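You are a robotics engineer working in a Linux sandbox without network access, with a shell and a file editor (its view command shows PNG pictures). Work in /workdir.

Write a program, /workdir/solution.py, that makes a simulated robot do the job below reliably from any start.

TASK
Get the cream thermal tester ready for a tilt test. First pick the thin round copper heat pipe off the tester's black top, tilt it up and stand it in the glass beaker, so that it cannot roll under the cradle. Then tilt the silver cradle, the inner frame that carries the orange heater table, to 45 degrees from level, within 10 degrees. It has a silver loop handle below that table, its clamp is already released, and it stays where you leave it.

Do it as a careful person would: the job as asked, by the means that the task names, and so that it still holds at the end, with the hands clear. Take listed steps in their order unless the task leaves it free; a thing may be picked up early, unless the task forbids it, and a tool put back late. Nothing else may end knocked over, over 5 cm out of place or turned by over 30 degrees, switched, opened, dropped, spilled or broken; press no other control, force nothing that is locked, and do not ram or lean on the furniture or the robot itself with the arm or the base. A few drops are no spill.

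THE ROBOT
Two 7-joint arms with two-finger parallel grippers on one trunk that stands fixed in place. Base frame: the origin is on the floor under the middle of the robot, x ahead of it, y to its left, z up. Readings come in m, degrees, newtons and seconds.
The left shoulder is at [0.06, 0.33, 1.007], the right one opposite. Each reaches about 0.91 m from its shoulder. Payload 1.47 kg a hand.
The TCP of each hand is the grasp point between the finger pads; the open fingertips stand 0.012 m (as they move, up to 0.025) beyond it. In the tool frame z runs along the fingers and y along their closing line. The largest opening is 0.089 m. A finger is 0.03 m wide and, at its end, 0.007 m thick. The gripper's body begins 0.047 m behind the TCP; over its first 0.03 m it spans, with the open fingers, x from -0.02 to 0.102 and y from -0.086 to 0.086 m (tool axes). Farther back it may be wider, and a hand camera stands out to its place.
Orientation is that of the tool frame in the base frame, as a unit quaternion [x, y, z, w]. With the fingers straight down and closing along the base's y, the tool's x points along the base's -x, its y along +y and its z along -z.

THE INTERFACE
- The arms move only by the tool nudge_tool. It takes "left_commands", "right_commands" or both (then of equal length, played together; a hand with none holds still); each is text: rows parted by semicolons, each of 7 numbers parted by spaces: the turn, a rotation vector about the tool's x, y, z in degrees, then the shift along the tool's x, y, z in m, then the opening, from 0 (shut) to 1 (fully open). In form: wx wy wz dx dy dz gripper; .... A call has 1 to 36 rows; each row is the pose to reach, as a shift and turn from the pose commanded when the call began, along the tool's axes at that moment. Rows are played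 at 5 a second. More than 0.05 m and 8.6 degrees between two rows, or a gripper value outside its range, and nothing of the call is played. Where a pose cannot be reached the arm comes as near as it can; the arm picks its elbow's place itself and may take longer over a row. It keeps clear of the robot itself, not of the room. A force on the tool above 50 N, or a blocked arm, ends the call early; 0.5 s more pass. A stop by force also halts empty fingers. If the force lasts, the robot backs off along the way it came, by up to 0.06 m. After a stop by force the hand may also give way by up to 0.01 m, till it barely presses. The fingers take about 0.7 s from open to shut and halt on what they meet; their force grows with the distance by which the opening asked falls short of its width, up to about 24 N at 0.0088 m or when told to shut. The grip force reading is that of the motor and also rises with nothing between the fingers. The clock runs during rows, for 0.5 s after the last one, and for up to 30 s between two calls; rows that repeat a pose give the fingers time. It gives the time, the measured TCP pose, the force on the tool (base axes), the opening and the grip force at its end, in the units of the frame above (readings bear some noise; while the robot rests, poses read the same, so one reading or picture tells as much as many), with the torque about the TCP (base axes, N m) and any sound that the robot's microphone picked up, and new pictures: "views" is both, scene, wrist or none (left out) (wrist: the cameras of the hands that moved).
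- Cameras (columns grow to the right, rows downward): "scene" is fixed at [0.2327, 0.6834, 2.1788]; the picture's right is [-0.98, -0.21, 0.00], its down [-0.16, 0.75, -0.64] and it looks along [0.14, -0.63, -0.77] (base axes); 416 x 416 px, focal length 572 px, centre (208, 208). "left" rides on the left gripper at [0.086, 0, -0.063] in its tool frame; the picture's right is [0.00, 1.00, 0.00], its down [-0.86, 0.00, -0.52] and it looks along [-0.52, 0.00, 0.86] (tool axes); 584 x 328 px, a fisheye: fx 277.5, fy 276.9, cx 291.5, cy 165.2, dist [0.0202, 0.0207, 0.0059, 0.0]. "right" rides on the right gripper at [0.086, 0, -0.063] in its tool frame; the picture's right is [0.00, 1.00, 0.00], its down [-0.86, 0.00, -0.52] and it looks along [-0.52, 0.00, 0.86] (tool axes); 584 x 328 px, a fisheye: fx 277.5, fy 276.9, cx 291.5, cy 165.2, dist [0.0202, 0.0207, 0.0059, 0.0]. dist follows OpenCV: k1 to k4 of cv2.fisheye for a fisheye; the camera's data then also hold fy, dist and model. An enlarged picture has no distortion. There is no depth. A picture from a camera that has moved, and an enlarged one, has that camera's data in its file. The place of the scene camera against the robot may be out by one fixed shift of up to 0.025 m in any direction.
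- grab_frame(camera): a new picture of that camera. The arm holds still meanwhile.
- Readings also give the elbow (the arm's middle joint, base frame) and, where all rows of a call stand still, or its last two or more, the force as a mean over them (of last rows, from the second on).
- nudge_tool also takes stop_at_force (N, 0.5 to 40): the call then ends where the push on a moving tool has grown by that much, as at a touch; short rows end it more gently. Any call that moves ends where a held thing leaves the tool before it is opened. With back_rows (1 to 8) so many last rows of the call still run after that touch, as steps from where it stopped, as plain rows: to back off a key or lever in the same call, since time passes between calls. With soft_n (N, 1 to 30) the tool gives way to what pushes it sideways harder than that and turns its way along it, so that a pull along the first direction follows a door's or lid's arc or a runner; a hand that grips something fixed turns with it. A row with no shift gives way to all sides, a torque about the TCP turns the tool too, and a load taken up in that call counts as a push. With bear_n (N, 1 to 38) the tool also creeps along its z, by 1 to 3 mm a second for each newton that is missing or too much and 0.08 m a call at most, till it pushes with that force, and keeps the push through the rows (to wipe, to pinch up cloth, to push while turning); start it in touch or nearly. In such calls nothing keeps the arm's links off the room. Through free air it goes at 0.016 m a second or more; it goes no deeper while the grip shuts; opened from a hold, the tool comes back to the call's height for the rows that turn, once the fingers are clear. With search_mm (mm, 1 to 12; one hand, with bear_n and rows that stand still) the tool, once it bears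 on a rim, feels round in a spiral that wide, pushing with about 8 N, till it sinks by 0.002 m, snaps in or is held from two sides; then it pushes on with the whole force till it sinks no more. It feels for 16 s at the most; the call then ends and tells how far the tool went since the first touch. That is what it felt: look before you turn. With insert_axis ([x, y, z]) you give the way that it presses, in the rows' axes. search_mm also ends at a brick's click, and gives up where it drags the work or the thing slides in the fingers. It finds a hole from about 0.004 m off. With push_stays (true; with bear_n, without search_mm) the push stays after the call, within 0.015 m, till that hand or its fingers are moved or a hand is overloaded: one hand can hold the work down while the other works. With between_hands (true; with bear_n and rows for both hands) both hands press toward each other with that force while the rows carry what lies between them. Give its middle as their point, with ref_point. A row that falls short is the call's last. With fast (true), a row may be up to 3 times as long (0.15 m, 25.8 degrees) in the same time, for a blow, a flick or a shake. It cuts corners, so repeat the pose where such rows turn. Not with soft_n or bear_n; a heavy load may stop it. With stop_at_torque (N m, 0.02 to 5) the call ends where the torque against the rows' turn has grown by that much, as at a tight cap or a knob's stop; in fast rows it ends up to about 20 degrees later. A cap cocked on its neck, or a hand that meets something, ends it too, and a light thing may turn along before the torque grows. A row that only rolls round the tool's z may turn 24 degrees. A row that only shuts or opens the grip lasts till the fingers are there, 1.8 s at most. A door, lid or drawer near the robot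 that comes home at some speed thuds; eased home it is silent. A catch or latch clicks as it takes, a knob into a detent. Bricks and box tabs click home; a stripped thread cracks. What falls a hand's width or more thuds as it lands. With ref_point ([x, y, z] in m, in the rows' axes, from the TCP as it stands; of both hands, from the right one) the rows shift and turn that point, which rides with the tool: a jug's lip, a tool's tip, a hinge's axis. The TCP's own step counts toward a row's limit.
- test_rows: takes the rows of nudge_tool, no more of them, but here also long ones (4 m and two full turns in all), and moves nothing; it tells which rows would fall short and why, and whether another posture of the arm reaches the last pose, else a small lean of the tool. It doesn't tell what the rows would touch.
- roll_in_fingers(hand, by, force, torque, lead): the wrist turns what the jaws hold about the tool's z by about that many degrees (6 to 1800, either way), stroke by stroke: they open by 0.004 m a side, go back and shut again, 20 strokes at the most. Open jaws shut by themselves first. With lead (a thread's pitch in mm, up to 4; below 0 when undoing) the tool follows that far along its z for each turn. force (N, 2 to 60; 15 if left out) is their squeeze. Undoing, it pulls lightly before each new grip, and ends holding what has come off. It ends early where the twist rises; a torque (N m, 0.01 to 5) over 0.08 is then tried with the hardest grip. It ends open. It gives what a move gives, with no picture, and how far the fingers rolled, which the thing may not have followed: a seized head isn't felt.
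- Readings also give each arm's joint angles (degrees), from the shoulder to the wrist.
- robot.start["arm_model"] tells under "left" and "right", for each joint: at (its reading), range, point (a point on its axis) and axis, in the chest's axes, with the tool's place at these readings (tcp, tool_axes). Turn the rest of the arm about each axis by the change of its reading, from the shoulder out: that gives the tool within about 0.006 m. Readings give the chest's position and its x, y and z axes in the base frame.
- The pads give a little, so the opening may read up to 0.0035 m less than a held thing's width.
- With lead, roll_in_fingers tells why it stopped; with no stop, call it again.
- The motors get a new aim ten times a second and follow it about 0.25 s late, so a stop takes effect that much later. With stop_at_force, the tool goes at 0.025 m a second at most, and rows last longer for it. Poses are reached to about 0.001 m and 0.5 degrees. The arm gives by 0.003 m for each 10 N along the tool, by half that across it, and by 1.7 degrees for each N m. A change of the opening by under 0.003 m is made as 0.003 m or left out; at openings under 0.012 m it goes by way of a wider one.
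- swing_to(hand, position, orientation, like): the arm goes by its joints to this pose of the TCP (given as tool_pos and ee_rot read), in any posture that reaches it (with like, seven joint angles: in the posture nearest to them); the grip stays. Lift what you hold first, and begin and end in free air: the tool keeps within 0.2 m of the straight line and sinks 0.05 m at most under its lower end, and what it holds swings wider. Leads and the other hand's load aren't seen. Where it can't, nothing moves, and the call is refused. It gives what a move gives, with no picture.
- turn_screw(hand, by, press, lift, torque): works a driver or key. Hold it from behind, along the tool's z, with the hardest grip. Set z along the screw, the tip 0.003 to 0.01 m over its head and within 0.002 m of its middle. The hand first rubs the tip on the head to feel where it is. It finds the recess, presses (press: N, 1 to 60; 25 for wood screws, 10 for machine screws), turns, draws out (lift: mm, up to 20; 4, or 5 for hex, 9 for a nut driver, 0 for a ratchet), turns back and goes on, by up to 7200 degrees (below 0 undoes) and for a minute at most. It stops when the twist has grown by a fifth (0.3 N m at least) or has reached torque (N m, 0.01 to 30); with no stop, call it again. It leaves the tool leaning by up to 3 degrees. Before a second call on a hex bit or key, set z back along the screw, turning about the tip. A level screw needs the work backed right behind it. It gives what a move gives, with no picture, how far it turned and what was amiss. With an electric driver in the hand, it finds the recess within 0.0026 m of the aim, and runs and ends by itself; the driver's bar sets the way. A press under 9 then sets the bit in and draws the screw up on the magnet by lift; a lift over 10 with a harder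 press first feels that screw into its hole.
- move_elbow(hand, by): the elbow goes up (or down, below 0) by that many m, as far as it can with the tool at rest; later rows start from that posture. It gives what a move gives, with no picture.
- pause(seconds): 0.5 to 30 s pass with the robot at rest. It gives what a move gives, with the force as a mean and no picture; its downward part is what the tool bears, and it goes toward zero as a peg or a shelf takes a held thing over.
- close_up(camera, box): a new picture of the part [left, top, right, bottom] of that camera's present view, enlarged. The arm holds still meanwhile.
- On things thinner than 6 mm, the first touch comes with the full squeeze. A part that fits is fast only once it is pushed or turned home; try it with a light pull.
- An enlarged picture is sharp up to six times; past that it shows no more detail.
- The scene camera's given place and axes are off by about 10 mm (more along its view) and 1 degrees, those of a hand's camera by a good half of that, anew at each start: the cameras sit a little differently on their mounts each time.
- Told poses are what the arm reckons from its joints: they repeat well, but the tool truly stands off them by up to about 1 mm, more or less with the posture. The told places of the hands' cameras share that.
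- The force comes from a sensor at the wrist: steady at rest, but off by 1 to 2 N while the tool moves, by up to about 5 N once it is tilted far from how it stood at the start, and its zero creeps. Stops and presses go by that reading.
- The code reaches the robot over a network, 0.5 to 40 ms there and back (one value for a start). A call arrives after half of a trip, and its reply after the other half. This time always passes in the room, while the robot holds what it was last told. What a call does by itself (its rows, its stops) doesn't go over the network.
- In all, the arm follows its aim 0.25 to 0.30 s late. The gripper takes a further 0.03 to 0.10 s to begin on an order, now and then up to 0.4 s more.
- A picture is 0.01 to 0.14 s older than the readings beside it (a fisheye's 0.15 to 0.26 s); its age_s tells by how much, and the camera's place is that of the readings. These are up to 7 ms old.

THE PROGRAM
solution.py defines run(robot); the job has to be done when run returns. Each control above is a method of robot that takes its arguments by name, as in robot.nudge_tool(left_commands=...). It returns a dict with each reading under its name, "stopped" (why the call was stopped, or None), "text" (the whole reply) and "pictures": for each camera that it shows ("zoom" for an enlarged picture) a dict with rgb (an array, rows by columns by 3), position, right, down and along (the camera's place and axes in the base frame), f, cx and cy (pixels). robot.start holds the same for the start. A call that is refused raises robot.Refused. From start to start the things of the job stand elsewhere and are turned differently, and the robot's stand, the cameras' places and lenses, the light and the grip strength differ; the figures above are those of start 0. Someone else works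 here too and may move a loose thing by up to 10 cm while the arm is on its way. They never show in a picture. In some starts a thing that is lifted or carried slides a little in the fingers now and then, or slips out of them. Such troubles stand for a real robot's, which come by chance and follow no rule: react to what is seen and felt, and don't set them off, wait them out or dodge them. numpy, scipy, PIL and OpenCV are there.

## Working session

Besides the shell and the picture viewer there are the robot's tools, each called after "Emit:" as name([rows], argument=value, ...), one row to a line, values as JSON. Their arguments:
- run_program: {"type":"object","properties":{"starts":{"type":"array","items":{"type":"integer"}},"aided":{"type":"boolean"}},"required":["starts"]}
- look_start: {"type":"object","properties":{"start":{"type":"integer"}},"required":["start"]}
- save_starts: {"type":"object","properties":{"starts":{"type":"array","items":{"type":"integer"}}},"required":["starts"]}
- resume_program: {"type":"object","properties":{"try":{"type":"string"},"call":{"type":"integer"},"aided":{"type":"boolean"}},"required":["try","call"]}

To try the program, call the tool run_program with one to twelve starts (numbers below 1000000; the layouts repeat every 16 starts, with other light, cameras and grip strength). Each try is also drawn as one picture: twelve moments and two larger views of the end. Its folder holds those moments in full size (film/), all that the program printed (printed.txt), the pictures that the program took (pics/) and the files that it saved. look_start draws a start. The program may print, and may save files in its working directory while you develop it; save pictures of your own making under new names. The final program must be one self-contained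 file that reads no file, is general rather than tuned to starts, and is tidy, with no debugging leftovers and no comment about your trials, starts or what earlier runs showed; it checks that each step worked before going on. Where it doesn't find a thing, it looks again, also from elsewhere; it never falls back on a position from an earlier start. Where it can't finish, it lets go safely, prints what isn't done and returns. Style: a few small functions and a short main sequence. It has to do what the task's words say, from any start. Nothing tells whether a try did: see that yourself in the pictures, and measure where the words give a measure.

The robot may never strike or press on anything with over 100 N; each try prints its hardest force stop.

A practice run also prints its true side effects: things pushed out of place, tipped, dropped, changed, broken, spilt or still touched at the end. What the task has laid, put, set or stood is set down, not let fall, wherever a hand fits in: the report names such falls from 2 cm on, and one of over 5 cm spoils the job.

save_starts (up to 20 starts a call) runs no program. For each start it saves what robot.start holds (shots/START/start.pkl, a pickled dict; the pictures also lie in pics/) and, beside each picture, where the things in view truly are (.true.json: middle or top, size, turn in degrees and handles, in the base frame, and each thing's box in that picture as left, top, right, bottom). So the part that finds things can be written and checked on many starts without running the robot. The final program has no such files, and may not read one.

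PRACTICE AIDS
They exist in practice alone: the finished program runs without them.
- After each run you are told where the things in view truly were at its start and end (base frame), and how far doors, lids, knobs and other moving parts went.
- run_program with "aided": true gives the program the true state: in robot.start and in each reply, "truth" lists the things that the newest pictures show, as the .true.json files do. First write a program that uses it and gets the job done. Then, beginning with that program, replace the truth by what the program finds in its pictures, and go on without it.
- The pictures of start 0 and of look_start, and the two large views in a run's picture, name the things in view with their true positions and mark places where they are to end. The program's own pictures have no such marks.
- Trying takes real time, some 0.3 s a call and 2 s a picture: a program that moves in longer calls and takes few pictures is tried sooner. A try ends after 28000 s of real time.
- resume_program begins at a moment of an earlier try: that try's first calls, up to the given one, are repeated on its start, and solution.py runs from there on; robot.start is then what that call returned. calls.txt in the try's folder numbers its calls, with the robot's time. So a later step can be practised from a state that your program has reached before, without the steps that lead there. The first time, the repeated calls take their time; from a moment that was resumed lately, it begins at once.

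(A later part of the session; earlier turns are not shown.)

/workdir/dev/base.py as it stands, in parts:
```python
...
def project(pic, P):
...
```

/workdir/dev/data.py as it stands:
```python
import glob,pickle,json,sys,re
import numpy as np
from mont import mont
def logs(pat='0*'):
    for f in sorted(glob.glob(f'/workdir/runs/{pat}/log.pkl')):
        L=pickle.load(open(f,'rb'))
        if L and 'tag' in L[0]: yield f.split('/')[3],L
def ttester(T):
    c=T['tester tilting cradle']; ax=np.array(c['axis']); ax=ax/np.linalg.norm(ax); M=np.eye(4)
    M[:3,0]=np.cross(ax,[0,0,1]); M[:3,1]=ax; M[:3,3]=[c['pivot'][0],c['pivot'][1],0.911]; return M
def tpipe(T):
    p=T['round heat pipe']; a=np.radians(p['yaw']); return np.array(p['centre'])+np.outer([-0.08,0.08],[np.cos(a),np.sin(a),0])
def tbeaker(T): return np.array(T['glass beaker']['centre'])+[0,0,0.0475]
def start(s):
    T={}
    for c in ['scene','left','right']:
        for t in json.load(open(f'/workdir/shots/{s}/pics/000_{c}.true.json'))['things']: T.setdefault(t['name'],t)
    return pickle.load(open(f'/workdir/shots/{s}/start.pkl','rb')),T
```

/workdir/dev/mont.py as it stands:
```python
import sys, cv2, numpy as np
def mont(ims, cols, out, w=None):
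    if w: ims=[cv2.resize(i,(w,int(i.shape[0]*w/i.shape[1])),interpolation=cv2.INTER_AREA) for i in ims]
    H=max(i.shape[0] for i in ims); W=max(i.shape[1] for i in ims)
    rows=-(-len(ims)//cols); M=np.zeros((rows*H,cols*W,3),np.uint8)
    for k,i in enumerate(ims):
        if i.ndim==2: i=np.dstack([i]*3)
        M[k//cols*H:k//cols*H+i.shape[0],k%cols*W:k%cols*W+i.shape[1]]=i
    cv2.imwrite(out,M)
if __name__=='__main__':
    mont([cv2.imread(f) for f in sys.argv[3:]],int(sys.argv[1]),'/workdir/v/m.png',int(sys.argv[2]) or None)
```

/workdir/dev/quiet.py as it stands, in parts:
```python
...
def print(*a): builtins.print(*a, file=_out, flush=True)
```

View /workdir/v/m.png

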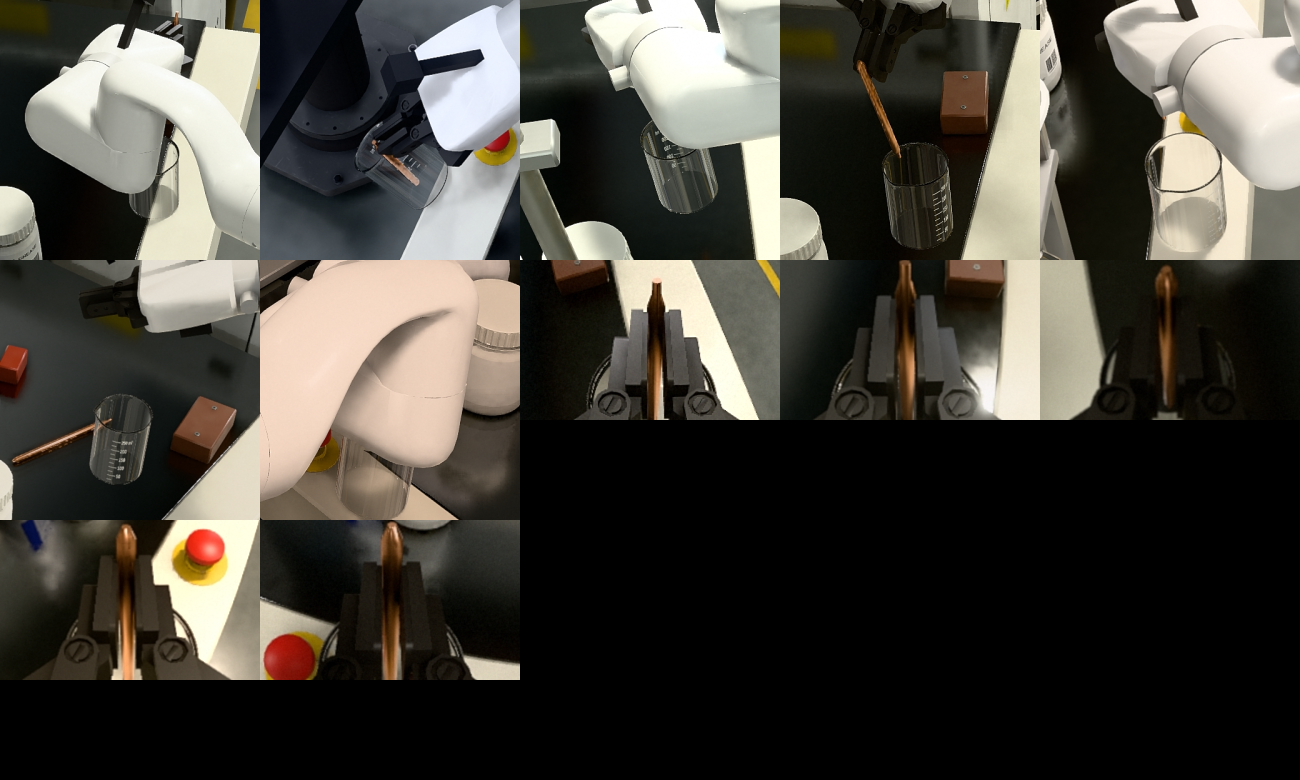

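```bash
cd /workdir/dev; python3 - <<'EOF'
from data import *; from base import *
ims=[]
xs=np.arange(-0.28,0.32,0.0025); ys=np.arange(0.35,-1.05,-0.0025)
G=np.stack(np.meshgrid(xs,ys,indexing='ij'),-1)[::-1]
def rect(pic,M,z=0.001):
    P=np.dstack([G,0*G[...,0]+z])@M[:3,:3].T+M[:3,3]; u=project(pic,P).astype(np.float32)
    im=cv2.remap(pic['rgb'][...,::-1].copy(),u[...,0],u[...,1],cv2.INTER_LINEAR)
    for x in np.arange(-0.2,0.31,0.1):
        for y in np.arange(-1,0.31,0.1): cv2.circle(im,(int(round((0.35-y)/0.0025)),int(round(len(xs)-1-(x+0.28)/0.0025))),1,(0,0,255) if abs(x)<.01 or abs(y)<.01 else (0,255,0),-1)
    return im
for n,L in logs():
    if n[-2:] in('18','20','22'):
        for l in L[:2]: ims.append(rect(l['pic'],ttester(l['truth'])))
d,T=start(13); ims+=[rect(d['pictures'][c],ttester(T)) for c in('left','right')]
mont(ims,2,'../v/m.png')
# edges of the strip, button colours
E=[]
for s in range(16):
    d,T=start(s); M=ttester(T)
    for c in('left','right'):
        p=d['pictures'][c]; g=cv2.GaussianBlur(p['rgb'].astype(np.float32).mean(2),(0,0),0.7)
        def prof(P):
            u=project(p,P@M[:3,:3].T+M[:3,3]).astype(np.float32); return cv2.remap(g,u[...,0],u[...,1],cv2.INTER_LINEAR)
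        x=np.arange(-0.26,-0.09,0.001); y=np.linspace(-0.75,-0.45,30) if c=='right' else np.linspace(0,0.18,30)
        v=np.median(prof(np.dstack([*np.meshgrid(x,y),np.full((30,len(x)),0.001)])),0); e=x[np.argmin(np.gradient(v))]
        yy=np.arange(0.15,0.3,0.001); w=np.median(prof(np.dstack([*np.meshgrid(np.linspace(-0.19,-0.13,9),yy,indexing='ij'),np.full((9,len(yy)),0.001)])),0)
        if s not in(2,8): E.append((c=='left',e,yy[np.argmin(np.gradient(w))]))
E=np.array(E); print(E[E[:,0]==0,1].round(3),E[E[:,0]==1,1].round(3),E[E[:,0]==1,2].round(3))
EOF
```

```text
[-0.114 -0.122 -0.12  -0.118 -0.122 -0.121 -0.114 -0.122 -0.115 -0.131
 -0.122 -0.122 -0.124 -0.116] [-0.119 -0.121 -0.114 -0.122 -0.108 -0.112 -0.116 -0.115 -0.126 -0.113
 -0.119 -0.115 -0.12  -0.123] [0.239 0.237 0.244 0.237 0.242 0.236 0.239 0.247 0.241 0.245 0.233 0.228
 0.238 0.237]
```

View /workdir/v/m.png

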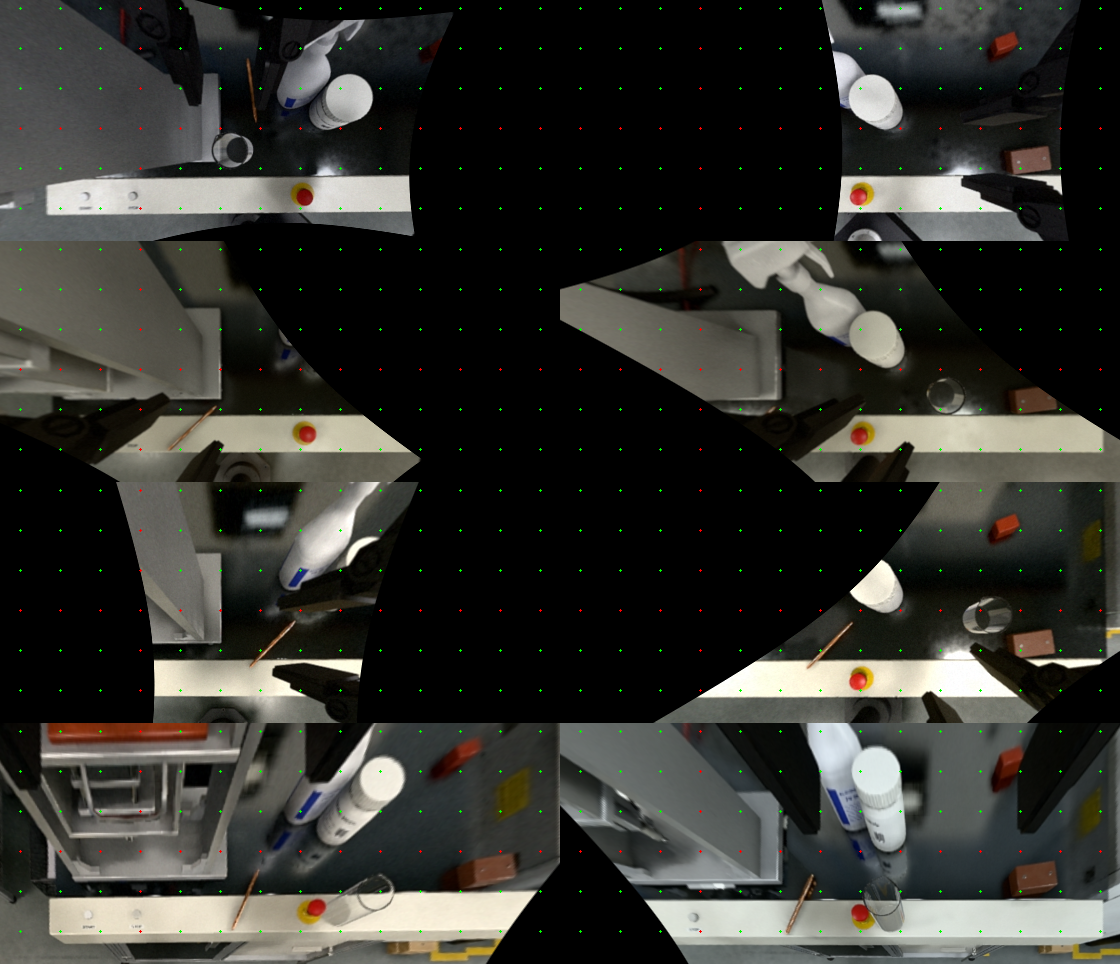

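```bash
cd /workdir; ls; ls dev; cat dev/p1_geom.py
```

```text
dev
pics
runs
shots
solution.py
start0
truth.txt
v
__pycache__
aid1.py
base.py
data.py
ex1.py
ex2.py
ex3.py
ex4.py
mont.py
off.py
p1_geom.py
p2_motion.py
p4_task.py
quiet.py
t1.py
t2.py
tri.py
"""Stand the heat pipe in the beaker, then tilt the tester's cradle to 45 degrees."""
from itertools import product

import cv2
import numpy as np
from scipy import ndimage
from scipy.optimize import minimize
from scipy.sparse.csgraph import dijkstra
from scipy.spatial.distance import cdist
from scipy.spatial.transform import Rotation

RNG = np.random.default_rng(0)
X, Y, Z = np.eye(3)

# The tester's frame: origin on its top under the cradle's middle, x to its back, y along the tilt axis.
TOP_HEIGHT = 0.911
PIVOT = np.array([0, 0, 0.369])
HANDLE = np.array([-0.123, 0.005, 0.227])
STOP_BUTTON = np.array([-0.162, -0.405, 0.024])
TESTER_BOXES = [((-0.23, -0.95, -0.9), (0.6, 0.24, 0)),            # cabinet
                ((-0.085, -0.2, 0), (0.13, 0.2, 0.016)),           # base plate
                ((-0.075, -0.168, 0), (0.075, 0.22, 0.45)),        # uprights and clamp
                ((-0.18, -0.425, 0), (-0.144, -0.385, 0.03)),      # emergency stop
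                ((-0.25, -1.5, -0.9), (0.6, -0.93, 0.4))]          # chiller
CRADLE_BOXES = [((-0.085, -0.14, 0.25), (0.085, 0.14, 0.68)),      # frame and ram
                ((-0.12, -0.09, 0.36), (-0.085, 0.08, 0.41)),      # hoses
                ((-0.087, -0.075, 0.14), (0.085, 0.12, 0.25)),     # lower frame
                ((-0.02, 0, 0.03), (0.02, 0.05, 0.14))]            # lifting screw
HANDLE_BOX = ((-0.13, -0.055, 0.218), (-0.085, 0.062, 0.265))
PIPE_LENGTH, PIPE_RADIUS = 0.16, 0.004
BEAKER_RADIUS, BEAKER_HEIGHT = 0.0355, 0.095

# The robot: its stand as boxes in the base frame, a hand as balls (x, y, z, radius) in the tool frame.
STAND_BOXES = [((-0.16, -0.5, 0), (0.19, 0.5, 0.74)), ((-0.125, -0.04, 0.7), (-0.045, 0.04, 1.55)),
               ((-0.14, -0.14, 1.5), (0.01, 0.14, 1.62))]
HAND_BALLS = [(0, 0.017, 0, 0.017), (0, -0.017, 0, 0.017), (0, 0.017, -0.028, 0.02), (0, -0.017, -0.028, 0.02),
              (0, 0.048, -0.058, 0.022), (0, -0.048, -0.058, 0.022), (0, 0.02, -0.072, 0.03),
              (0, -0.02, -0.072, 0.03), (0, 0.022, -0.105, 0.036), (0, -0.022, -0.105, 0.036),
              (0, 0.013, -0.14, 0.04), (0, -0.013, -0.14, 0.04), (0, 0, -0.178, 0.05),
              (0.095, 0, -0.08, 0.024), (0.062, 0, -0.105, 0.016), (-0.042, 0, -0.1, 0.028)]
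FINGER_REACH = 0.025
OPEN = 0.4


class Failed(Exception):
    """A step could not be done."""


# ---------------------------------------------------------------- geometry

def unit(v):
    return v / np.linalg.norm(v, axis=-1, keepdims=True)


def frame(x, z, origin):
    """The pose at origin with this z axis, and its x axis as near to x as that allows."""
    z = unit(np.asarray(z, float))
    y = unit(np.cross(z, x))
    return np.vstack([np.c_[np.cross(y, z), y, z, origin], [0, 0, 0, 1]])


def shift(v):
    return frame(X, Z, v)


def turn(axis, degrees, about=(0, 0, 0)):
    r = Rotation.from_rotvec(np.radians(degrees) * axis).as_matrix()
    return frame(r[:, 0], r[:, 2], about - r @ about)


def apply(pose, points):
    return np.asarray(points) @ pose[:3, :3].T + pose[:3, 3]


def heading(degrees):
    a = np.radians(degrees)
    return np.stack([np.cos(a), np.sin(a), 0 * a], -1)


HAND_CAMERA = frame(Y, (-0.517, 0, 0.856), (0.086, 0, -0.063))
```

```bash
cd /workdir; cat dev/p2_motion.py
```

```text
# ---------------------------------------------------------------- arms and obstacles

class Arm:
    """One arm's kinematics, with its body as balls. Joint angles are in radians, one posture a row."""

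    def __init__(self, start, side):
        model = start["arm_model"][side]
        chest = frame(start["chest axes"][0], start["chest axes"][2], start["chest position"])
        self.side, self.grip = side, OPEN
        self.zero = np.radians(model["at"])
        self.low, self.high = np.radians(model["range"]).T + [[0.06], [-0.06]]
        self.points = p = apply(chest, model["point"])
        self.axes = a = unit(np.array(model["axis"])) @ chest[:3, :3].T
        self.rest = chest @ frame(model["tool_axes"][0], model["tool_axes"][2], model["tcp"])
        self.twists = np.zeros((7, 4, 4))
        self.twists[:, :3, :3] = np.cross(np.eye(3), a[:, None])
        self.twists[:, :3, 3] = np.cross(p, a)
        upper = unit(p[2] - p[0])
        root = p[4] + a[4] * ((p[3] - p[4]) @ a[4])
        fore = unit(p[4] - root)
        links = [(0, p[0] - 0.2 * Z, p[0], 0.065, 3), (2, p[0] + 0.1 * upper, p[2], 0.06, 4),
                 (1, p[0] + 0.075 * a[1], p[0] + 0.075 * a[1] + 0.12 * upper, 0.06, 2),
                 (3, p[3], root + 0.1 * fore, 0.06, 2),
                 (3, p[3] - 0.075 * a[3], root + 0.07 * fore - 0.06 * a[3], 0.055, 2),
                 (4, root + 0.15 * fore, p[4] - 0.13 * fore, 0.05, 2),
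                 (4, p[4] - 0.12 * fore - 0.05 * a[5], p[4] - 0.07 * a[5], 0.048, 3),
                 (5, p[4], p[6] - 0.06 * self.rest[:3, 2], 0.052, 3)]
        self.body = np.array([(k, *c, r) for k, u, v, r, n in links for c in np.linspace(u, v, n)])
        self.carry([])
        self.read(start)

    def read(self, reply):
        self.q = np.radians(reply[self.side + "_joint angles"])
        r = Rotation.from_quat(reply[self.side + "_ee_rot"]).as_matrix()
        self.tool = frame(r[:, 0], r[:, 2], reply[self.side + "_tool_pos"])
        self.opening = reply[self.side + "_opening"]

    def carry(self, balls):
        """Count these balls, given in the tool frame, as part of the hand."""
        hand = np.array(HAND_BALLS + list(balls))
        balls = np.r_[self.body, np.c_[np.full(len(hand), 6), apply(self.rest, hand[:, :3]), hand[:, 3]]]
        self.link, self.centres, self.radii = balls[:, 0].astype(int), balls[:, 1:4], balls[:, 4]

    def links(self, q):
        d = (np.atleast_2d(q) - self.zero)[..., None, None]
        poses = np.eye(4) + np.sin(d) * self.twists + (1 - np.cos(d)) * (self.twists @ self.twists)
        for k in range(1, 7):
            poses[:, k] = poses[:, k - 1] @ poses[:, k]
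        return poses

    def tools(self, q):
        return self.links(q)[:, 6] @ self.rest

    def balls(self, q):
        poses = self.links(q)[:, self.link]
        return np.einsum("nkij,kj->nki", poses[..., :3, :3], self.centres) + poses[..., :3, 3]

    def solve(self, goals, q, rounds):
        """The postures near q that reach the goals, and which of them do."""
        for _ in range(rounds):
            poses = self.links(q)
            tool = poses[:, 6] @ self.rest
            spin = Rotation.from_matrix(goals[:, :3, :3] @ tool[:, :3, :3].transpose(0, 2, 1)).as_rotvec()
            error = np.c_[goals[:, :3, 3] - tool[:, :3, 3], 0.3 * spin]
            axes = np.einsum("nkij,kj->nki", poses[..., :3, :3], self.axes)
            points = np.einsum("nkij,kj->nki", poses[..., :3, :3], self.points) + poses[..., :3, 3]
            jac = np.concatenate([np.cross(axes, tool[:, None, :3, 3] - points), 0.3 * axes], 2)
            step = (jac @ np.linalg.solve(jac.transpose(0, 2, 1) @ jac + 2e-4 * np.eye(6), error[..., None]))[..., 0]
            q = np.clip(q + step / np.maximum(1, 2 * np.abs(step).max(1, keepdims=True)), self.low, self.high)
        return q, np.linalg.norm(error, axis=1) < 5e-4


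def box_gap(points, pose, boxes):
    """Distance from each point to the nearest of the boxes, which are given in that frame."""
    low, high = np.array(boxes).transpose(1, 0, 2)
    local = apply(np.linalg.inv(pose), points)[..., None, :]
    return np.linalg.norm(local - np.clip(local, low, high), axis=-1).min(-1)


class Cell:
    """The robot, what is known of the things around it, and moves that keep clear of them."""

    def __init__(self, robot):
        self.robot = robot
        self.arms = [Arm(robot.start, side) for side in ("left", "right")]
        self.tester = self.beaker = self.pipe = None
        self.clutter = np.zeros((0, 4))
        self.tilt, self.avoid_handle = 0.0, True

    def other(self, arm):
        return self.arms[arm is self.arms[0]]

    def cradle(self, tilt):
        return self.tester @ turn(Y, tilt, PIVOT)

    def fixed_gap(self, points, tilt=0.0):
        """Distance from points to the stand, the tester and the loose things beside the beaker."""
        gap = box_gap(points, np.eye(4), STAND_BOXES)
        if self.tester is not None:
            cradle = CRADLE_BOXES + [HANDLE_BOX] * self.avoid_handle
            gap = np.minimum.reduce([gap, box_gap(points, self.tester, TESTER_BOXES),
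                                     box_gap(points, self.cradle(self.tilt + tilt), cradle)])
        return np.minimum(gap, column_gap(points, self.clutter))

    def gaps(self, arm, q, tilt=0.0):
        """For each posture, the room around each ball of the arm that can move."""
        balls, other = arm.balls(q), self.other(arm)
        gap = self.fixed_gap(balls, tilt)
        if self.beaker is not None:
            own = len(arm.body) + len(HAND_BALLS) if self.entering else None
            column = [(*self.beaker[:2], BEAKER_RADIUS, self.beaker[2])]
            gap[:, :own] = np.minimum(gap[:, :own], column_gap(balls[:, :own], column))
        apart = cdist(balls.reshape(-1, 3), other.balls(other.q)[0]) - other.radii - 0.02
        gap = np.minimum(gap, apart.min(1).reshape(gap.shape))
        near, far = arm.link <= 2, arm.link >= 5
        folded = np.linalg.norm(balls[:, far, None] - balls[:, None, near], axis=-1) - arm.radii[near]
        gap[:, far] = np.minimum(gap[:, far], folded.min(2))
        return (gap - arm.radii)[:, arm.link > 1]

    entering = False

    def options(self, arm, routes, costs=0, tilts=None):
        """Ways to follow one of the routes (rows of tool poses), best first, as (cost, route, first posture)."""
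        routes = np.asarray(routes)
        index = np.repeat(np.arange(len(routes)), min(60, 2400 // len(routes)))
        seeds = RNG.uniform(arm.low, arm.high, (len(index), 7))
        seeds = arm.q + (seeds - arm.q) * RNG.uniform(0, 1, (len(index), 1))
        q, good = arm.solve(routes[index, 0], seeds, 30)
        index, q, first = index[good], q[good], q[good]
        cost = (costs + np.zeros(len(routes)))[index] + 0.25 * np.linalg.norm(q - arm.q, axis=1)
        for k in range(routes.shape[1]):
            if len(index) == 0:
                return []
            last = q
            q, good = arm.solve(routes[index, k], q, 8)
            gaps = self.gaps(arm, q, tilts[k] if tilts else 0.0)
            slack = np.minimum(q - arm.low, arm.high - q)
            cost = cost + (1500 * (np.maximum(0.05 - gaps, 0) ** 2).sum(1) + np.abs(q - last).max(1)
                           + 8 * (np.maximum(0.45 - slack, 0) ** 2).sum(1)) / routes.shape[1]
            good &= (gaps.min(1) > (0.004 if k else 0.015)) & (np.abs(q - last).max(1) < 1.0)
            index, q, first, cost = index[good], q[good], first[good], cost[good]
        return [(cost[k], routes[index[k]], first[k]) for k in np.argsort(cost)]

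    def find_way(self, arm, goal):
        """Postures that lead from the arm's present one to the goal, by a lazily checked road map."""
        margin = min(0.03, self.gaps(arm, [arm.q, goal]).min() - 0.003)
        nodes = arm.q + (goal - arm.q) * RNG.uniform(-0.1, 1.1, (500, 1))
        nodes = np.clip(nodes + RNG.normal(size=(500, 7)) * RNG.uniform(0.1, 0.9, (500, 1)), arm.low, arm.high)
        nodes = np.r_[[arm.q, goal], nodes[self.gaps(arm, nodes).min(1) > 0.04][:200]]
        graph = cdist(nodes, nodes) + 0.1
        for _ in range(400):
            before = dijkstra(graph, indices=1, return_predecessors=True)[1]
            if before[0] < 0:
                break
            path = [0]
            while path[-1] != 1:
                path.append(before[path[-1]])
            blocked = [(a, b) for a, b in zip(path, path[1:]) if self.gaps(
                arm, np.linspace(nodes[a], nodes[b], 3 + int(graph[a, b] / 0.06))).min() < margin]
            if not blocked:
                return np.concatenate([np.linspace(nodes[a], nodes[b], 2 + int(graph[a, b] / 0.9))[1:]
                                       for a, b in zip(path, path[1:])])
            for a, b in blocked:
                graph[a, b] = graph[b, a] = 0
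        return None

    def call(self, name, **arguments):
        reply = getattr(self.robot, name)(**arguments)
        for arm in self.arms:
            arm.read(reply)
        return reply

    def swing(self, arm, way):
        """Follow the postures; True if the arm got through."""
        for q, tool in zip(way, arm.tools(way)):
            try:
                reply = self.call("swing_to", hand=arm.side, position=tool[:3, 3].tolist(), like=np.degrees(q).tolist(),
                                  orientation=Rotation.from_matrix(tool[:3, :3]).as_quat().tolist())
            except self.robot.Refused:
                return False
            if reply["stopped"]:
                return False
        return True

    def approach(self, arm, routes, costs=0, tilts=None):
        """Bring the arm to the beginning of the best of the routes, and return that route."""
        for attempt in range(8):
            for _, route, q in self.options(arm, routes, costs, tilts)[attempt:attempt + 1]:
                way = self.find_way(arm, q)
                if way is not None and self.swing(arm, way):
                    return route
        raise Failed("the %s arm finds no clear way" % arm.side)

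    def move(self, arm, poses, step=0.02, **limits):
        """Take the tool through the poses along straight lines; returns why it stopped, or None."""
        path, last = [], arm.tool
        for pose in poses:
            spin = Rotation.from_matrix(last[:3, :3].T @ pose[:3, :3]).as_rotvec()
            way = pose[:3, 3] - last[:3, 3]
            count = 1 + int(max(np.linalg.norm(way) / step, np.linalg.norm(spin) / 0.1))
            path += [shift(way * k / count) @ last @ turn(spin, np.degrees(k / count)) for k in range(1, count + 1)]
            last = pose
        for k in range(0, len(path), 36):
            rows = [np.r_[Rotation.from_matrix(p[:3, :3]).as_rotvec(degrees=True), p[:3, 3], arm.grip]
                    for p in np.linalg.inv(arm.tool) @ path[k:k + 36]]
            text = ";".join(" ".join("%.5f" % v for v in row) for row in rows)
            stopped = self.call("nudge_tool", **{arm.side + "_commands": text}, **limits)["stopped"]
            if stopped:
                return stopped
        return None

    def set_grip(self, arm, grip):
        arm.grip = grip
        self.call("nudge_tool", **{arm.side + "_commands": ";".join(["0 0 0 0 0 0 %.3f" % grip] * 3)})


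def column_gap(points, columns):
    """Distance from each point to the nearest upright cylinder (x, y, radius, top)."""
    columns = np.reshape(columns, (-1, 4))
    aside = np.linalg.norm(points[..., None, :2] - columns[:, :2], axis=-1) - columns[:, 2]
    above = points[..., None, 2] - columns[:, 3]
    return np.hypot(np.maximum(aside, 0), np.maximum(above, 0)).min(-1, initial=1.0)
```

```bash
cd /workdir; cat dev/p4_task.py; echo ------; cat dev/aid1.py; echo ------; cat dev/quiet.py; echo -----; cat dev/off.py; echo ----; cat dev/data.py; echo ----; cat dev/mont.py
```

```text
# ---------------------------------------------------------------- the steps

def park(cell, arm):
    """Take an idle arm out to its own side."""
    side = np.sign(arm.points[0, 1])
    poses = [[frame(heading(180 + side * a), -Z, arm.points[0] + 0.38 * heading(side * a) + height * Z)]
             for a in (50, 70, 90, 110) for height in (0.2, 0.3)]
    cell.approach(arm, poses, np.repeat([0.6, 0.2, 0, 0.2], 2))


def view(cell, arm, target, distances, elevations=(90, 75, 60), azimuths=range(0, 360, 45)):
    """Aim the arm's camera at the target from a place with a clear line of sight."""
    poses, costs = [], []
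    for rank, distance in enumerate(distances):
        for elevation in elevations:
            for azimuth in azimuths:
                eye = target + distance * (np.sin(np.radians(elevation)) * Z
                                           + np.cos(np.radians(elevation)) * heading(azimuth))
                sight = cell.fixed_gap(np.linspace(target + 0.03 * Z, eye, 12)[2:]).min()
                for roll in (0, 90, 180, 270):
                    camera = frame(heading(azimuth + 90 + roll), target - eye, eye) @ turn(X, -8)
                    poses.append([camera @ np.linalg.inv(HAND_CAMERA)])
                    costs.append(0.5 * rank + abs(elevation - elevations[0]) / 25 + 60 * max(0.05 - sight, 0))
    cell.approach(arm, poses, np.array(costs))


def grasp_routes(pipe):
    """Ways to take the pipe near one end with the fingertips: from above it down to it."""
    routes, costs = [], []
    for (near, far), stub, lean, roll, camera_side in product(
            (pipe, pipe[::-1]), (0.03, 0.02), (0, 10, -10, 20, -20), (0, 8, -8), (-1, 1)):
        along = unit(far - near)
        tips = near + stub * along + (0.015 * abs(np.sin(np.radians(lean))) - PIPE_RADIUS) * Z
        grasp = frame(camera_side * along, -Z, tips) @ turn(X, roll) @ turn(Y, lean) @ shift(-FINGER_REACH * Z)
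        routes.append([grasp @ shift(-back * Z) for back in (0.12, 0.06, 0.003)])
        costs.append(0.8 * (camera_side > 0) + (lean / 15) ** 2 + abs(roll) / 6 + 40 * (0.03 - stub))
    return np.array(routes), np.array(costs)


def insert_routes(beaker, held):
    """Ways to lower the held pipe (its top and tip in the tool frame) into the beaker, leaning as it will rest."""
    routes, costs = [], []
    in_hand = frame(Z, held[1] - held[0], held[1])
    for azimuth in range(0, 360, 15):
        for lean in (18, 10):
            down = -np.cos(np.radians(lean)) * Z - np.sin(np.radians(lean)) * heading(azimuth)
            middle = beaker - BEAKER_HEIGHT / 2 * Z
            pipe = frame(heading(azimuth), down, middle + down * (BEAKER_HEIGHT / 2 - 0.004) / -down[2])
            routes.append([shift(-back * down) @ pipe @ np.linalg.inv(in_hand) for back in (0.13, 0.065, 0)]
                          + [pipe @ np.linalg.inv(in_hand) @ shift(-0.06 * Z)])
            costs.append((18 - lean) / 16)
    return np.array(routes), np.array(costs)


HANDLE_TILTS = [0, 0, 15, 30, 45, 45]


def handle_routes(cell):
    """Ways to take the handle's bar between the pads, swing it up with the cradle and back off."""
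    routes, costs = [], []
    for yaw in (0, 15, -15, 30, -30):
        for pitch in (0, -15, 15):
            for roll in (1, -1):
                grasp = shift(HANDLE) @ turn(Y, pitch) @ turn(Z, yaw) @ frame(roll * Y, X, (-0.006, 0, 0))
                backs = (0.07, 0, 0, 0, 0, 0.07)
                routes.append([cell.cradle(cell.tilt + t) @ grasp @ shift(-b * Z) for t, b in zip(HANDLE_TILTS, backs)])
                costs.append(abs(yaw) / 40 + abs(pitch) / 40)
    return np.array(routes), np.array(costs)
------


import pickle
np.set_printoptions(suppress=True, linewidth=200, precision=4)
class Spy:
    def __init__(s, robot):
        s.r = robot; s.start = robot.start; s.Refused = robot.Refused; s.T = {t['name']: t for t in robot.start['truth']}; s.log = []; s.last = robot.start; s.tag = ''
    def __getattr__(s, name):
        def f(**k):
            try: r = getattr(s.r, name)(**k)
            except s.r.Refused as e:
                print('  REFUSED', s.tag, name, str(e)[:100]); raise
            if 'clock' in r: s.last = r
            for t in r.get('truth', []):
                o = s.T.get(t['name'])
                if o and 'size' in t and np.linalg.norm(np.subtract(o['centre'], t['centre'])) > 0.004 and not (t['name'] == 'round heat pipe' and s.held):
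                    print('  MOVED', s.tag, name, t['name'], o['centre'], '->', t['centre'], o['yaw'], t['yaw'], 'tcp', s.last['right_tool_pos'], s.last['clock'])
                s.T[t['name']] = t
            if r['stopped']: print('  stop', s.tag, name, r['stopped'][:150])
            for key in r:
                if 'sound' in key or 'heard' in key: print('  ', key, r[key])
            for c, p in r['pictures'].items():
                s.log.append(dict(tag=s.tag, cam=k.get('camera', c), zoom=c == 'zoom', pic=p, truth=dict(s.T), state={a: b for a, b in s.last.items() if a not in ('pictures', 'text', 'truth')}))
            return r
        return f
    held = False

def tpipe(T):
    p = T['round heat pipe']; return np.array(p['centre']) + np.outer([-0.08, 0.08], heading(p['yaw']))
def tbeaker(T): return np.array(T['glass beaker']['centre']) + 0.0475 * Z

def zoom(cell, cam, pic, P, w):
    import sys; sys.path.insert(0, '/workdir/dev'); from base import project
    u = project(pic, P); H, W = pic['rgb'].shape[:2]
    u = np.clip(u, w, [W - w, H - w])
    return cell.robot.close_up(camera=cam, box=[int(u[0] - w), int(u[1] - w), int(u[0] + w), int(u[1] + w)])

def run(robot):
    S = Spy(robot)
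    try: job(S)
    except Failed as e: print('FAILED', e)
    finally: pickle.dump(S.log, open('log.pkl', 'wb'))

def job(S):
    cell = Cell(S); L, R = cell.arms; T = S.T
    c = T['tester tilting cradle']; ax = unit(np.array(c['axis']))
    cell.tester = frame(np.cross(ax, Z), Z, [c['pivot'][0], c['pivot'][1], TOP_HEIGHT])
    cell.clutter = np.array([[*apply(cell.tester, [0.043, -0.465, 0])[:2], 0.045, 1.026], [*apply(cell.tester, [0.093, -0.395, 0])[:2], 0.05, 1.16]])
    cell.beaker = tbeaker(T)
    def snap(a): return S.grab_frame(camera=a.side)['pictures'][a.side]
    def inhand(tag):
        p = T['round heat pipe']; print(tag, 'pipe in tool', apply(np.linalg.inv(R.tool), p['centre']), 'tilt', p['tilt'], 'open', R.opening, S.last['right_gripper_force'], 'F', S.last['right_ft_force'], S.last['right_torque'], S.last['clock'])
    for a in cell.arms: cell.set_grip(a, OPEN)
    S.tag = 'park'; park(cell, L)
    for y in (-0.22, -0.55):
        S.tag = 'survey'; view(cell, R, apply(cell.tester, [-0.05, y, 0]), (0.4, 0.33)); snap(R)
    S.tag = 'beaker'; view(cell, R, tbeaker(T), (0.22, 0.28)); zoom(cell, 'right', snap(R), tbeaker(T), 90)
    for attempt in range(3):
        S.tag = 'pick'; cell.beaker = tbeaker(T); pipe = tpipe(T); route = cell.approach(R, *grasp_routes(pipe)); snap(R)
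        if np.abs(tpipe(T) - pipe).max() > 0.003: continue
        g = route[-1]
        cell.move(R, [shift(0.010 * Z) @ g]); snap(R)
        if np.abs(tpipe(T) - pipe).max() > 0.003: cell.move(R, route[:1]); continue
        st = cell.move(R, [shift(-0.012 * Z) @ g], 0.0012, stop_at_force=4)
        print('touch dz', R.tool[2, 3] - g[2, 3], S.last['right_ft_force'], 'z', g[:3, 2], 'y', g[:3, 1], R.opening)
        cell.move(R, [shift(0.003 * Z) @ R.tool]); cell.set_grip(R, 0); inhand('closed')
        held = apply(np.linalg.inv(R.tool), pipe); held = held[np.argsort(np.abs(held[:, 0]))]; held[:, 1] = 0
        S.held = True; S.tag = 'lift'; cell.move(R, [shift(0.02 * Z) @ R.tool, route[0]], 0.012); snap(R); inhand('lifted')
        if R.opening < 0.003: S.held = False; cell.set_grip(R, OPEN); continue
        R.carry([(*c, 0.005) for c in np.linspace(*held, 11)[:-1]]); cell.entering = True
        S.tag = 'carry'
        for k in range(2):
            cell.beaker = tbeaker(T); route = cell.approach(R, *insert_routes(cell.beaker, held)); snap(R); inhand('above')
            sc = S.grab_frame(camera='scene')['pictures']['scene']; zoom(cell, 'scene', sc, tbeaker(T) + 0.05 * Z, 60)
            if np.abs(tbeaker(T) - cell.beaker).max() < 0.003: break
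        if R.opening < 0.003: S.held = False; R.carry([]); cell.entering = False; cell.set_grip(R, OPEN); continue
        S.tag = 'insert'; down = unit(route[2][:3, 3] - route[0][:3, 3])
        cell.move(R, [shift(-0.015 * down) @ route[2]], 0.012, stop_at_force=5)
        cell.move(R, [shift(0.015 * down) @ route[2]], 0.0015, stop_at_force=3); snap(R); inhand('in')
        print('bottom', (R.tool[:3, 3] - route[2][:3, 3]) @ down)
        cell.set_grip(R, OPEN); R.carry([]); cell.entering = False
        cell.move(R, [R.tool @ shift(-0.06 * Z)]); S.tag = 'placed'; snap(R); print(T['round heat pipe'], T['glass beaker'])
        break
    S.tag = 'check'; cell.beaker = cell.beaker + 0.05 * Z
    view(cell, R, tbeaker(T), (0.25, 0.3), (60, 75, 45)); snap(R)
    S.tag = 'park2'; park(cell, R)
    cell.avoid_handle = False; ro, co = handle_routes(cell)
    a = min(cell.arms, key=lambda a: min([o[0] for o in cell.options(a, ro, co, HANDLE_TILTS)], default=99))
    S.tag = 'handle'; route = cell.approach(a, ro, co, HANDLE_TILTS); snap(a)
    cell.move(a, route[1:2], 0.012, stop_at_force=10); cell.set_grip(a, 0); snap(a); print('handle', a.side, a.opening, S.last[a.side + '_ft_force'])
    g = np.linalg.inv(cell.cradle(0)) @ a.tool
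    for t in (15, 30, 45):
        cell.move(a, [cell.cradle(x) @ g for x in np.linspace(t - 13.5, t, 10)]); print(t, a.opening, S.last[a.side + '_ft_force'], S.last[a.side + '_torque'], T['tester tilting cradle']['now'])
    cell.set_grip(a, OPEN); cell.move(a, [a.tool @ shift(-0.08 * Z)]); S.tag = 'tilted'; snap(a)
------
_out = open('trace.txt', 'w')
import builtins
def print(*a): builtins.print(*a, file=_out, flush=True)
-----
import json,pickle,time,sys
exec(open('/workdir/dev/p1_geom.py').read()+open('/workdir/dev/p2_motion.py').read()+open('/workdir/dev/p4_task.py').read())
np.set_printoptions(suppress=True,linewidth=200,precision=3)
def truth(s):
    T={}
    for c in ['scene','left','right']:
        for t in json.load(open(f'/workdir/shots/{s%16}/pics/000_{c}.true.json'))['things']: T.setdefault(t['name'],t)
    return parse(T)
def parse(T):
    c=T['tester tilting cradle']; ax=unit(np.array(c['axis']))
    tester=frame(np.cross(ax,Z),Z,[c['pivot'][0],c['pivot'][1],TOP_HEIGHT])
    p=T['round heat pipe']; pipe=np.array(p['centre'])+np.outer([-0.08,0.08],heading(p['yaw']))
    b=np.array(T['glass beaker']['centre'])+0.0475*Z
    cl=np.array([[*apply(tester,[0.043,-0.465,0])[:2],0.045,1.026],[*apply(tester,[0.093,-0.395,0])[:2],0.055,1.16]])
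    return tester,pipe,b,cl
class Fake:
    class Refused(Exception): pass
    def __init__(s,n): s.start=pickle.load(open(f'/workdir/shots/{n}/start.pkl','rb')); s.state=dict(s.start); s.n=0
    def swing_to(s,hand,position,orientation,like):
        s.state.update({hand+'_joint angles':like,hand+'_tool_pos':position,hand+'_ee_rot':orientation}); s.n+=1; return s.state
def track(cell,arm,poses,tilts=None):
    g=[]
    for k,p in enumerate(poses):
        q,ok=arm.solve(p[None],arm.q[None],20); 
        cell.call('swing_to',hand=arm.side,position=p[:3,3],orientation=Rotation.from_matrix(p[:3,:3]).as_quat(),like=np.degrees(q[0])); cell.robot.n-=1
        g.append(round(1000*np.sort(cell.gaps(arm,q,tilts[k] if tilts else 0)[0])[[0,4]][1]))
    return g
if __name__=='__main__':
  for s in [int(a) for a in sys.argv[1:]] or range(16):
    t0=time.time(); cell=Cell(Fake(s)); cell.tester,pipe,cell.beaker,cell.clutter=truth(s); L,R=cell.arms; F=cell.robot
    out=[s,'g0',[round(cell.gaps(a,a.q).min()*1000) for a in cell.arms]]
    def n(): k=F.n; F.n=0; return k
    try:
        park(cell,L); out+=['park',n()]
        for y in(-0.25,-0.55): view(cell,R,apply(cell.tester,[-0.05,y,0]),(0.4,0.33)); out+=[n()]
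        ro,co=grasp_routes(pipe); r=cell.approach(R,ro,co); held=apply(np.linalg.inv(r[-1]),pipe); held=held[np.argsort(np.abs(held[:,0]))]
        out+=['grasp',n(),held[1].round(3),round(r[0][2,1],2),track(cell,R,r)]; R.carry([(*c,0.005) for c in np.linspace(*held,11)[:-1]]); track(cell,R,r[:1])
        cell.entering=True
        ro,co=insert_routes(cell.beaker,held); r=cell.approach(R,ro,co); out+=['ins',n(),r[0][:3,2].round(2),track(cell,R,r)]; R.carry([]); cell.entering=False
        park(cell,R); out+=['park',n()]
        cell.avoid_handle=False; ro,co=handle_routes(cell); o=[cell.options(a,ro,co,HANDLE_TILTS) for a in cell.arms]; c=[x[0][0] if x else 99 for x in o]
        a=cell.arms[int(np.argmin(c))]; r=cell.approach(a,ro,co,HANDLE_TILTS); out+=['handle',np.round(c,1),n(),(cell.tester[:3,:3].T@r[0][:3,2]).round(2),track(cell,a,r,HANDLE_TILTS)]
    except Failed as e: out+=[e]
    print(*out,'t',round(time.time()-t0))
----
import glob,pickle,json,sys,re
import numpy as np
from mont import mont
def logs(pat='0*'):
    for f in sorted(glob.glob(f'/workdir/runs/{pat}/log.pkl')):
        L=pickle.load(open(f,'rb'))
        if L and 'tag' in L[0]: yield f.split('/')[3],L
def ttester(T):
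    c=T['tester tilting cradle']; ax=np.array(c['axis']); ax=ax/np.linalg.norm(ax); M=np.eye(4)
    M[:3,0]=np.cross(ax,[0,0,1]); M[:3,1]=ax; M[:3,3]=[c['pivot'][0],c['pivot'][1],0.911]; return M
def tpipe(T):
    p=T['round heat pipe']; a=np.radians(p['yaw']); return np.array(p['centre'])+np.outer([-0.08,0.08],[np.cos(a),np.sin(a),0])
def tbeaker(T): return np.array(T['glass beaker']['centre'])+[0,0,0.0475]
def start(s):
    T={}
    for c in ['scene','left','right']:
        for t in json.load(open(f'/workdir/shots/{s}/pics/000_{c}.true.json'))['things']: T.setdefault(t['name'],t)
    return pickle.load(open(f'/workdir/shots/{s}/start.pkl','rb')),T
----
import sys, cv2, numpy as np
def mont(ims, cols, out, w=None):
    if w: ims=[cv2.resize(i,(w,int(i.shape[0]*w/i.shape[1])),interpolation=cv2.INTER_AREA) for i in ims]
    H=max(i.shape[0] for i in ims); W=max(i.shape[1] for i in ims)
    rows=-(-len(ims)//cols); M=np.zeros((rows*H,cols*W,3),np.uint8)
    for k,i in enumerate(ims):
        if i.ndim==2: i=np.dstack([i]*3)
        M[k//cols*H:k//cols*H+i.shape[0],k%cols*W:k%cols*W+i.shape[1]]=i
    cv2.imwrite(out,M)
if __name__=='__main__':
    mont([cv2.imread(f) for f in sys.argv[3:]],int(sys.argv[1]),'/workdir/v/m.png',int(sys.argv[2]) or None)
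```

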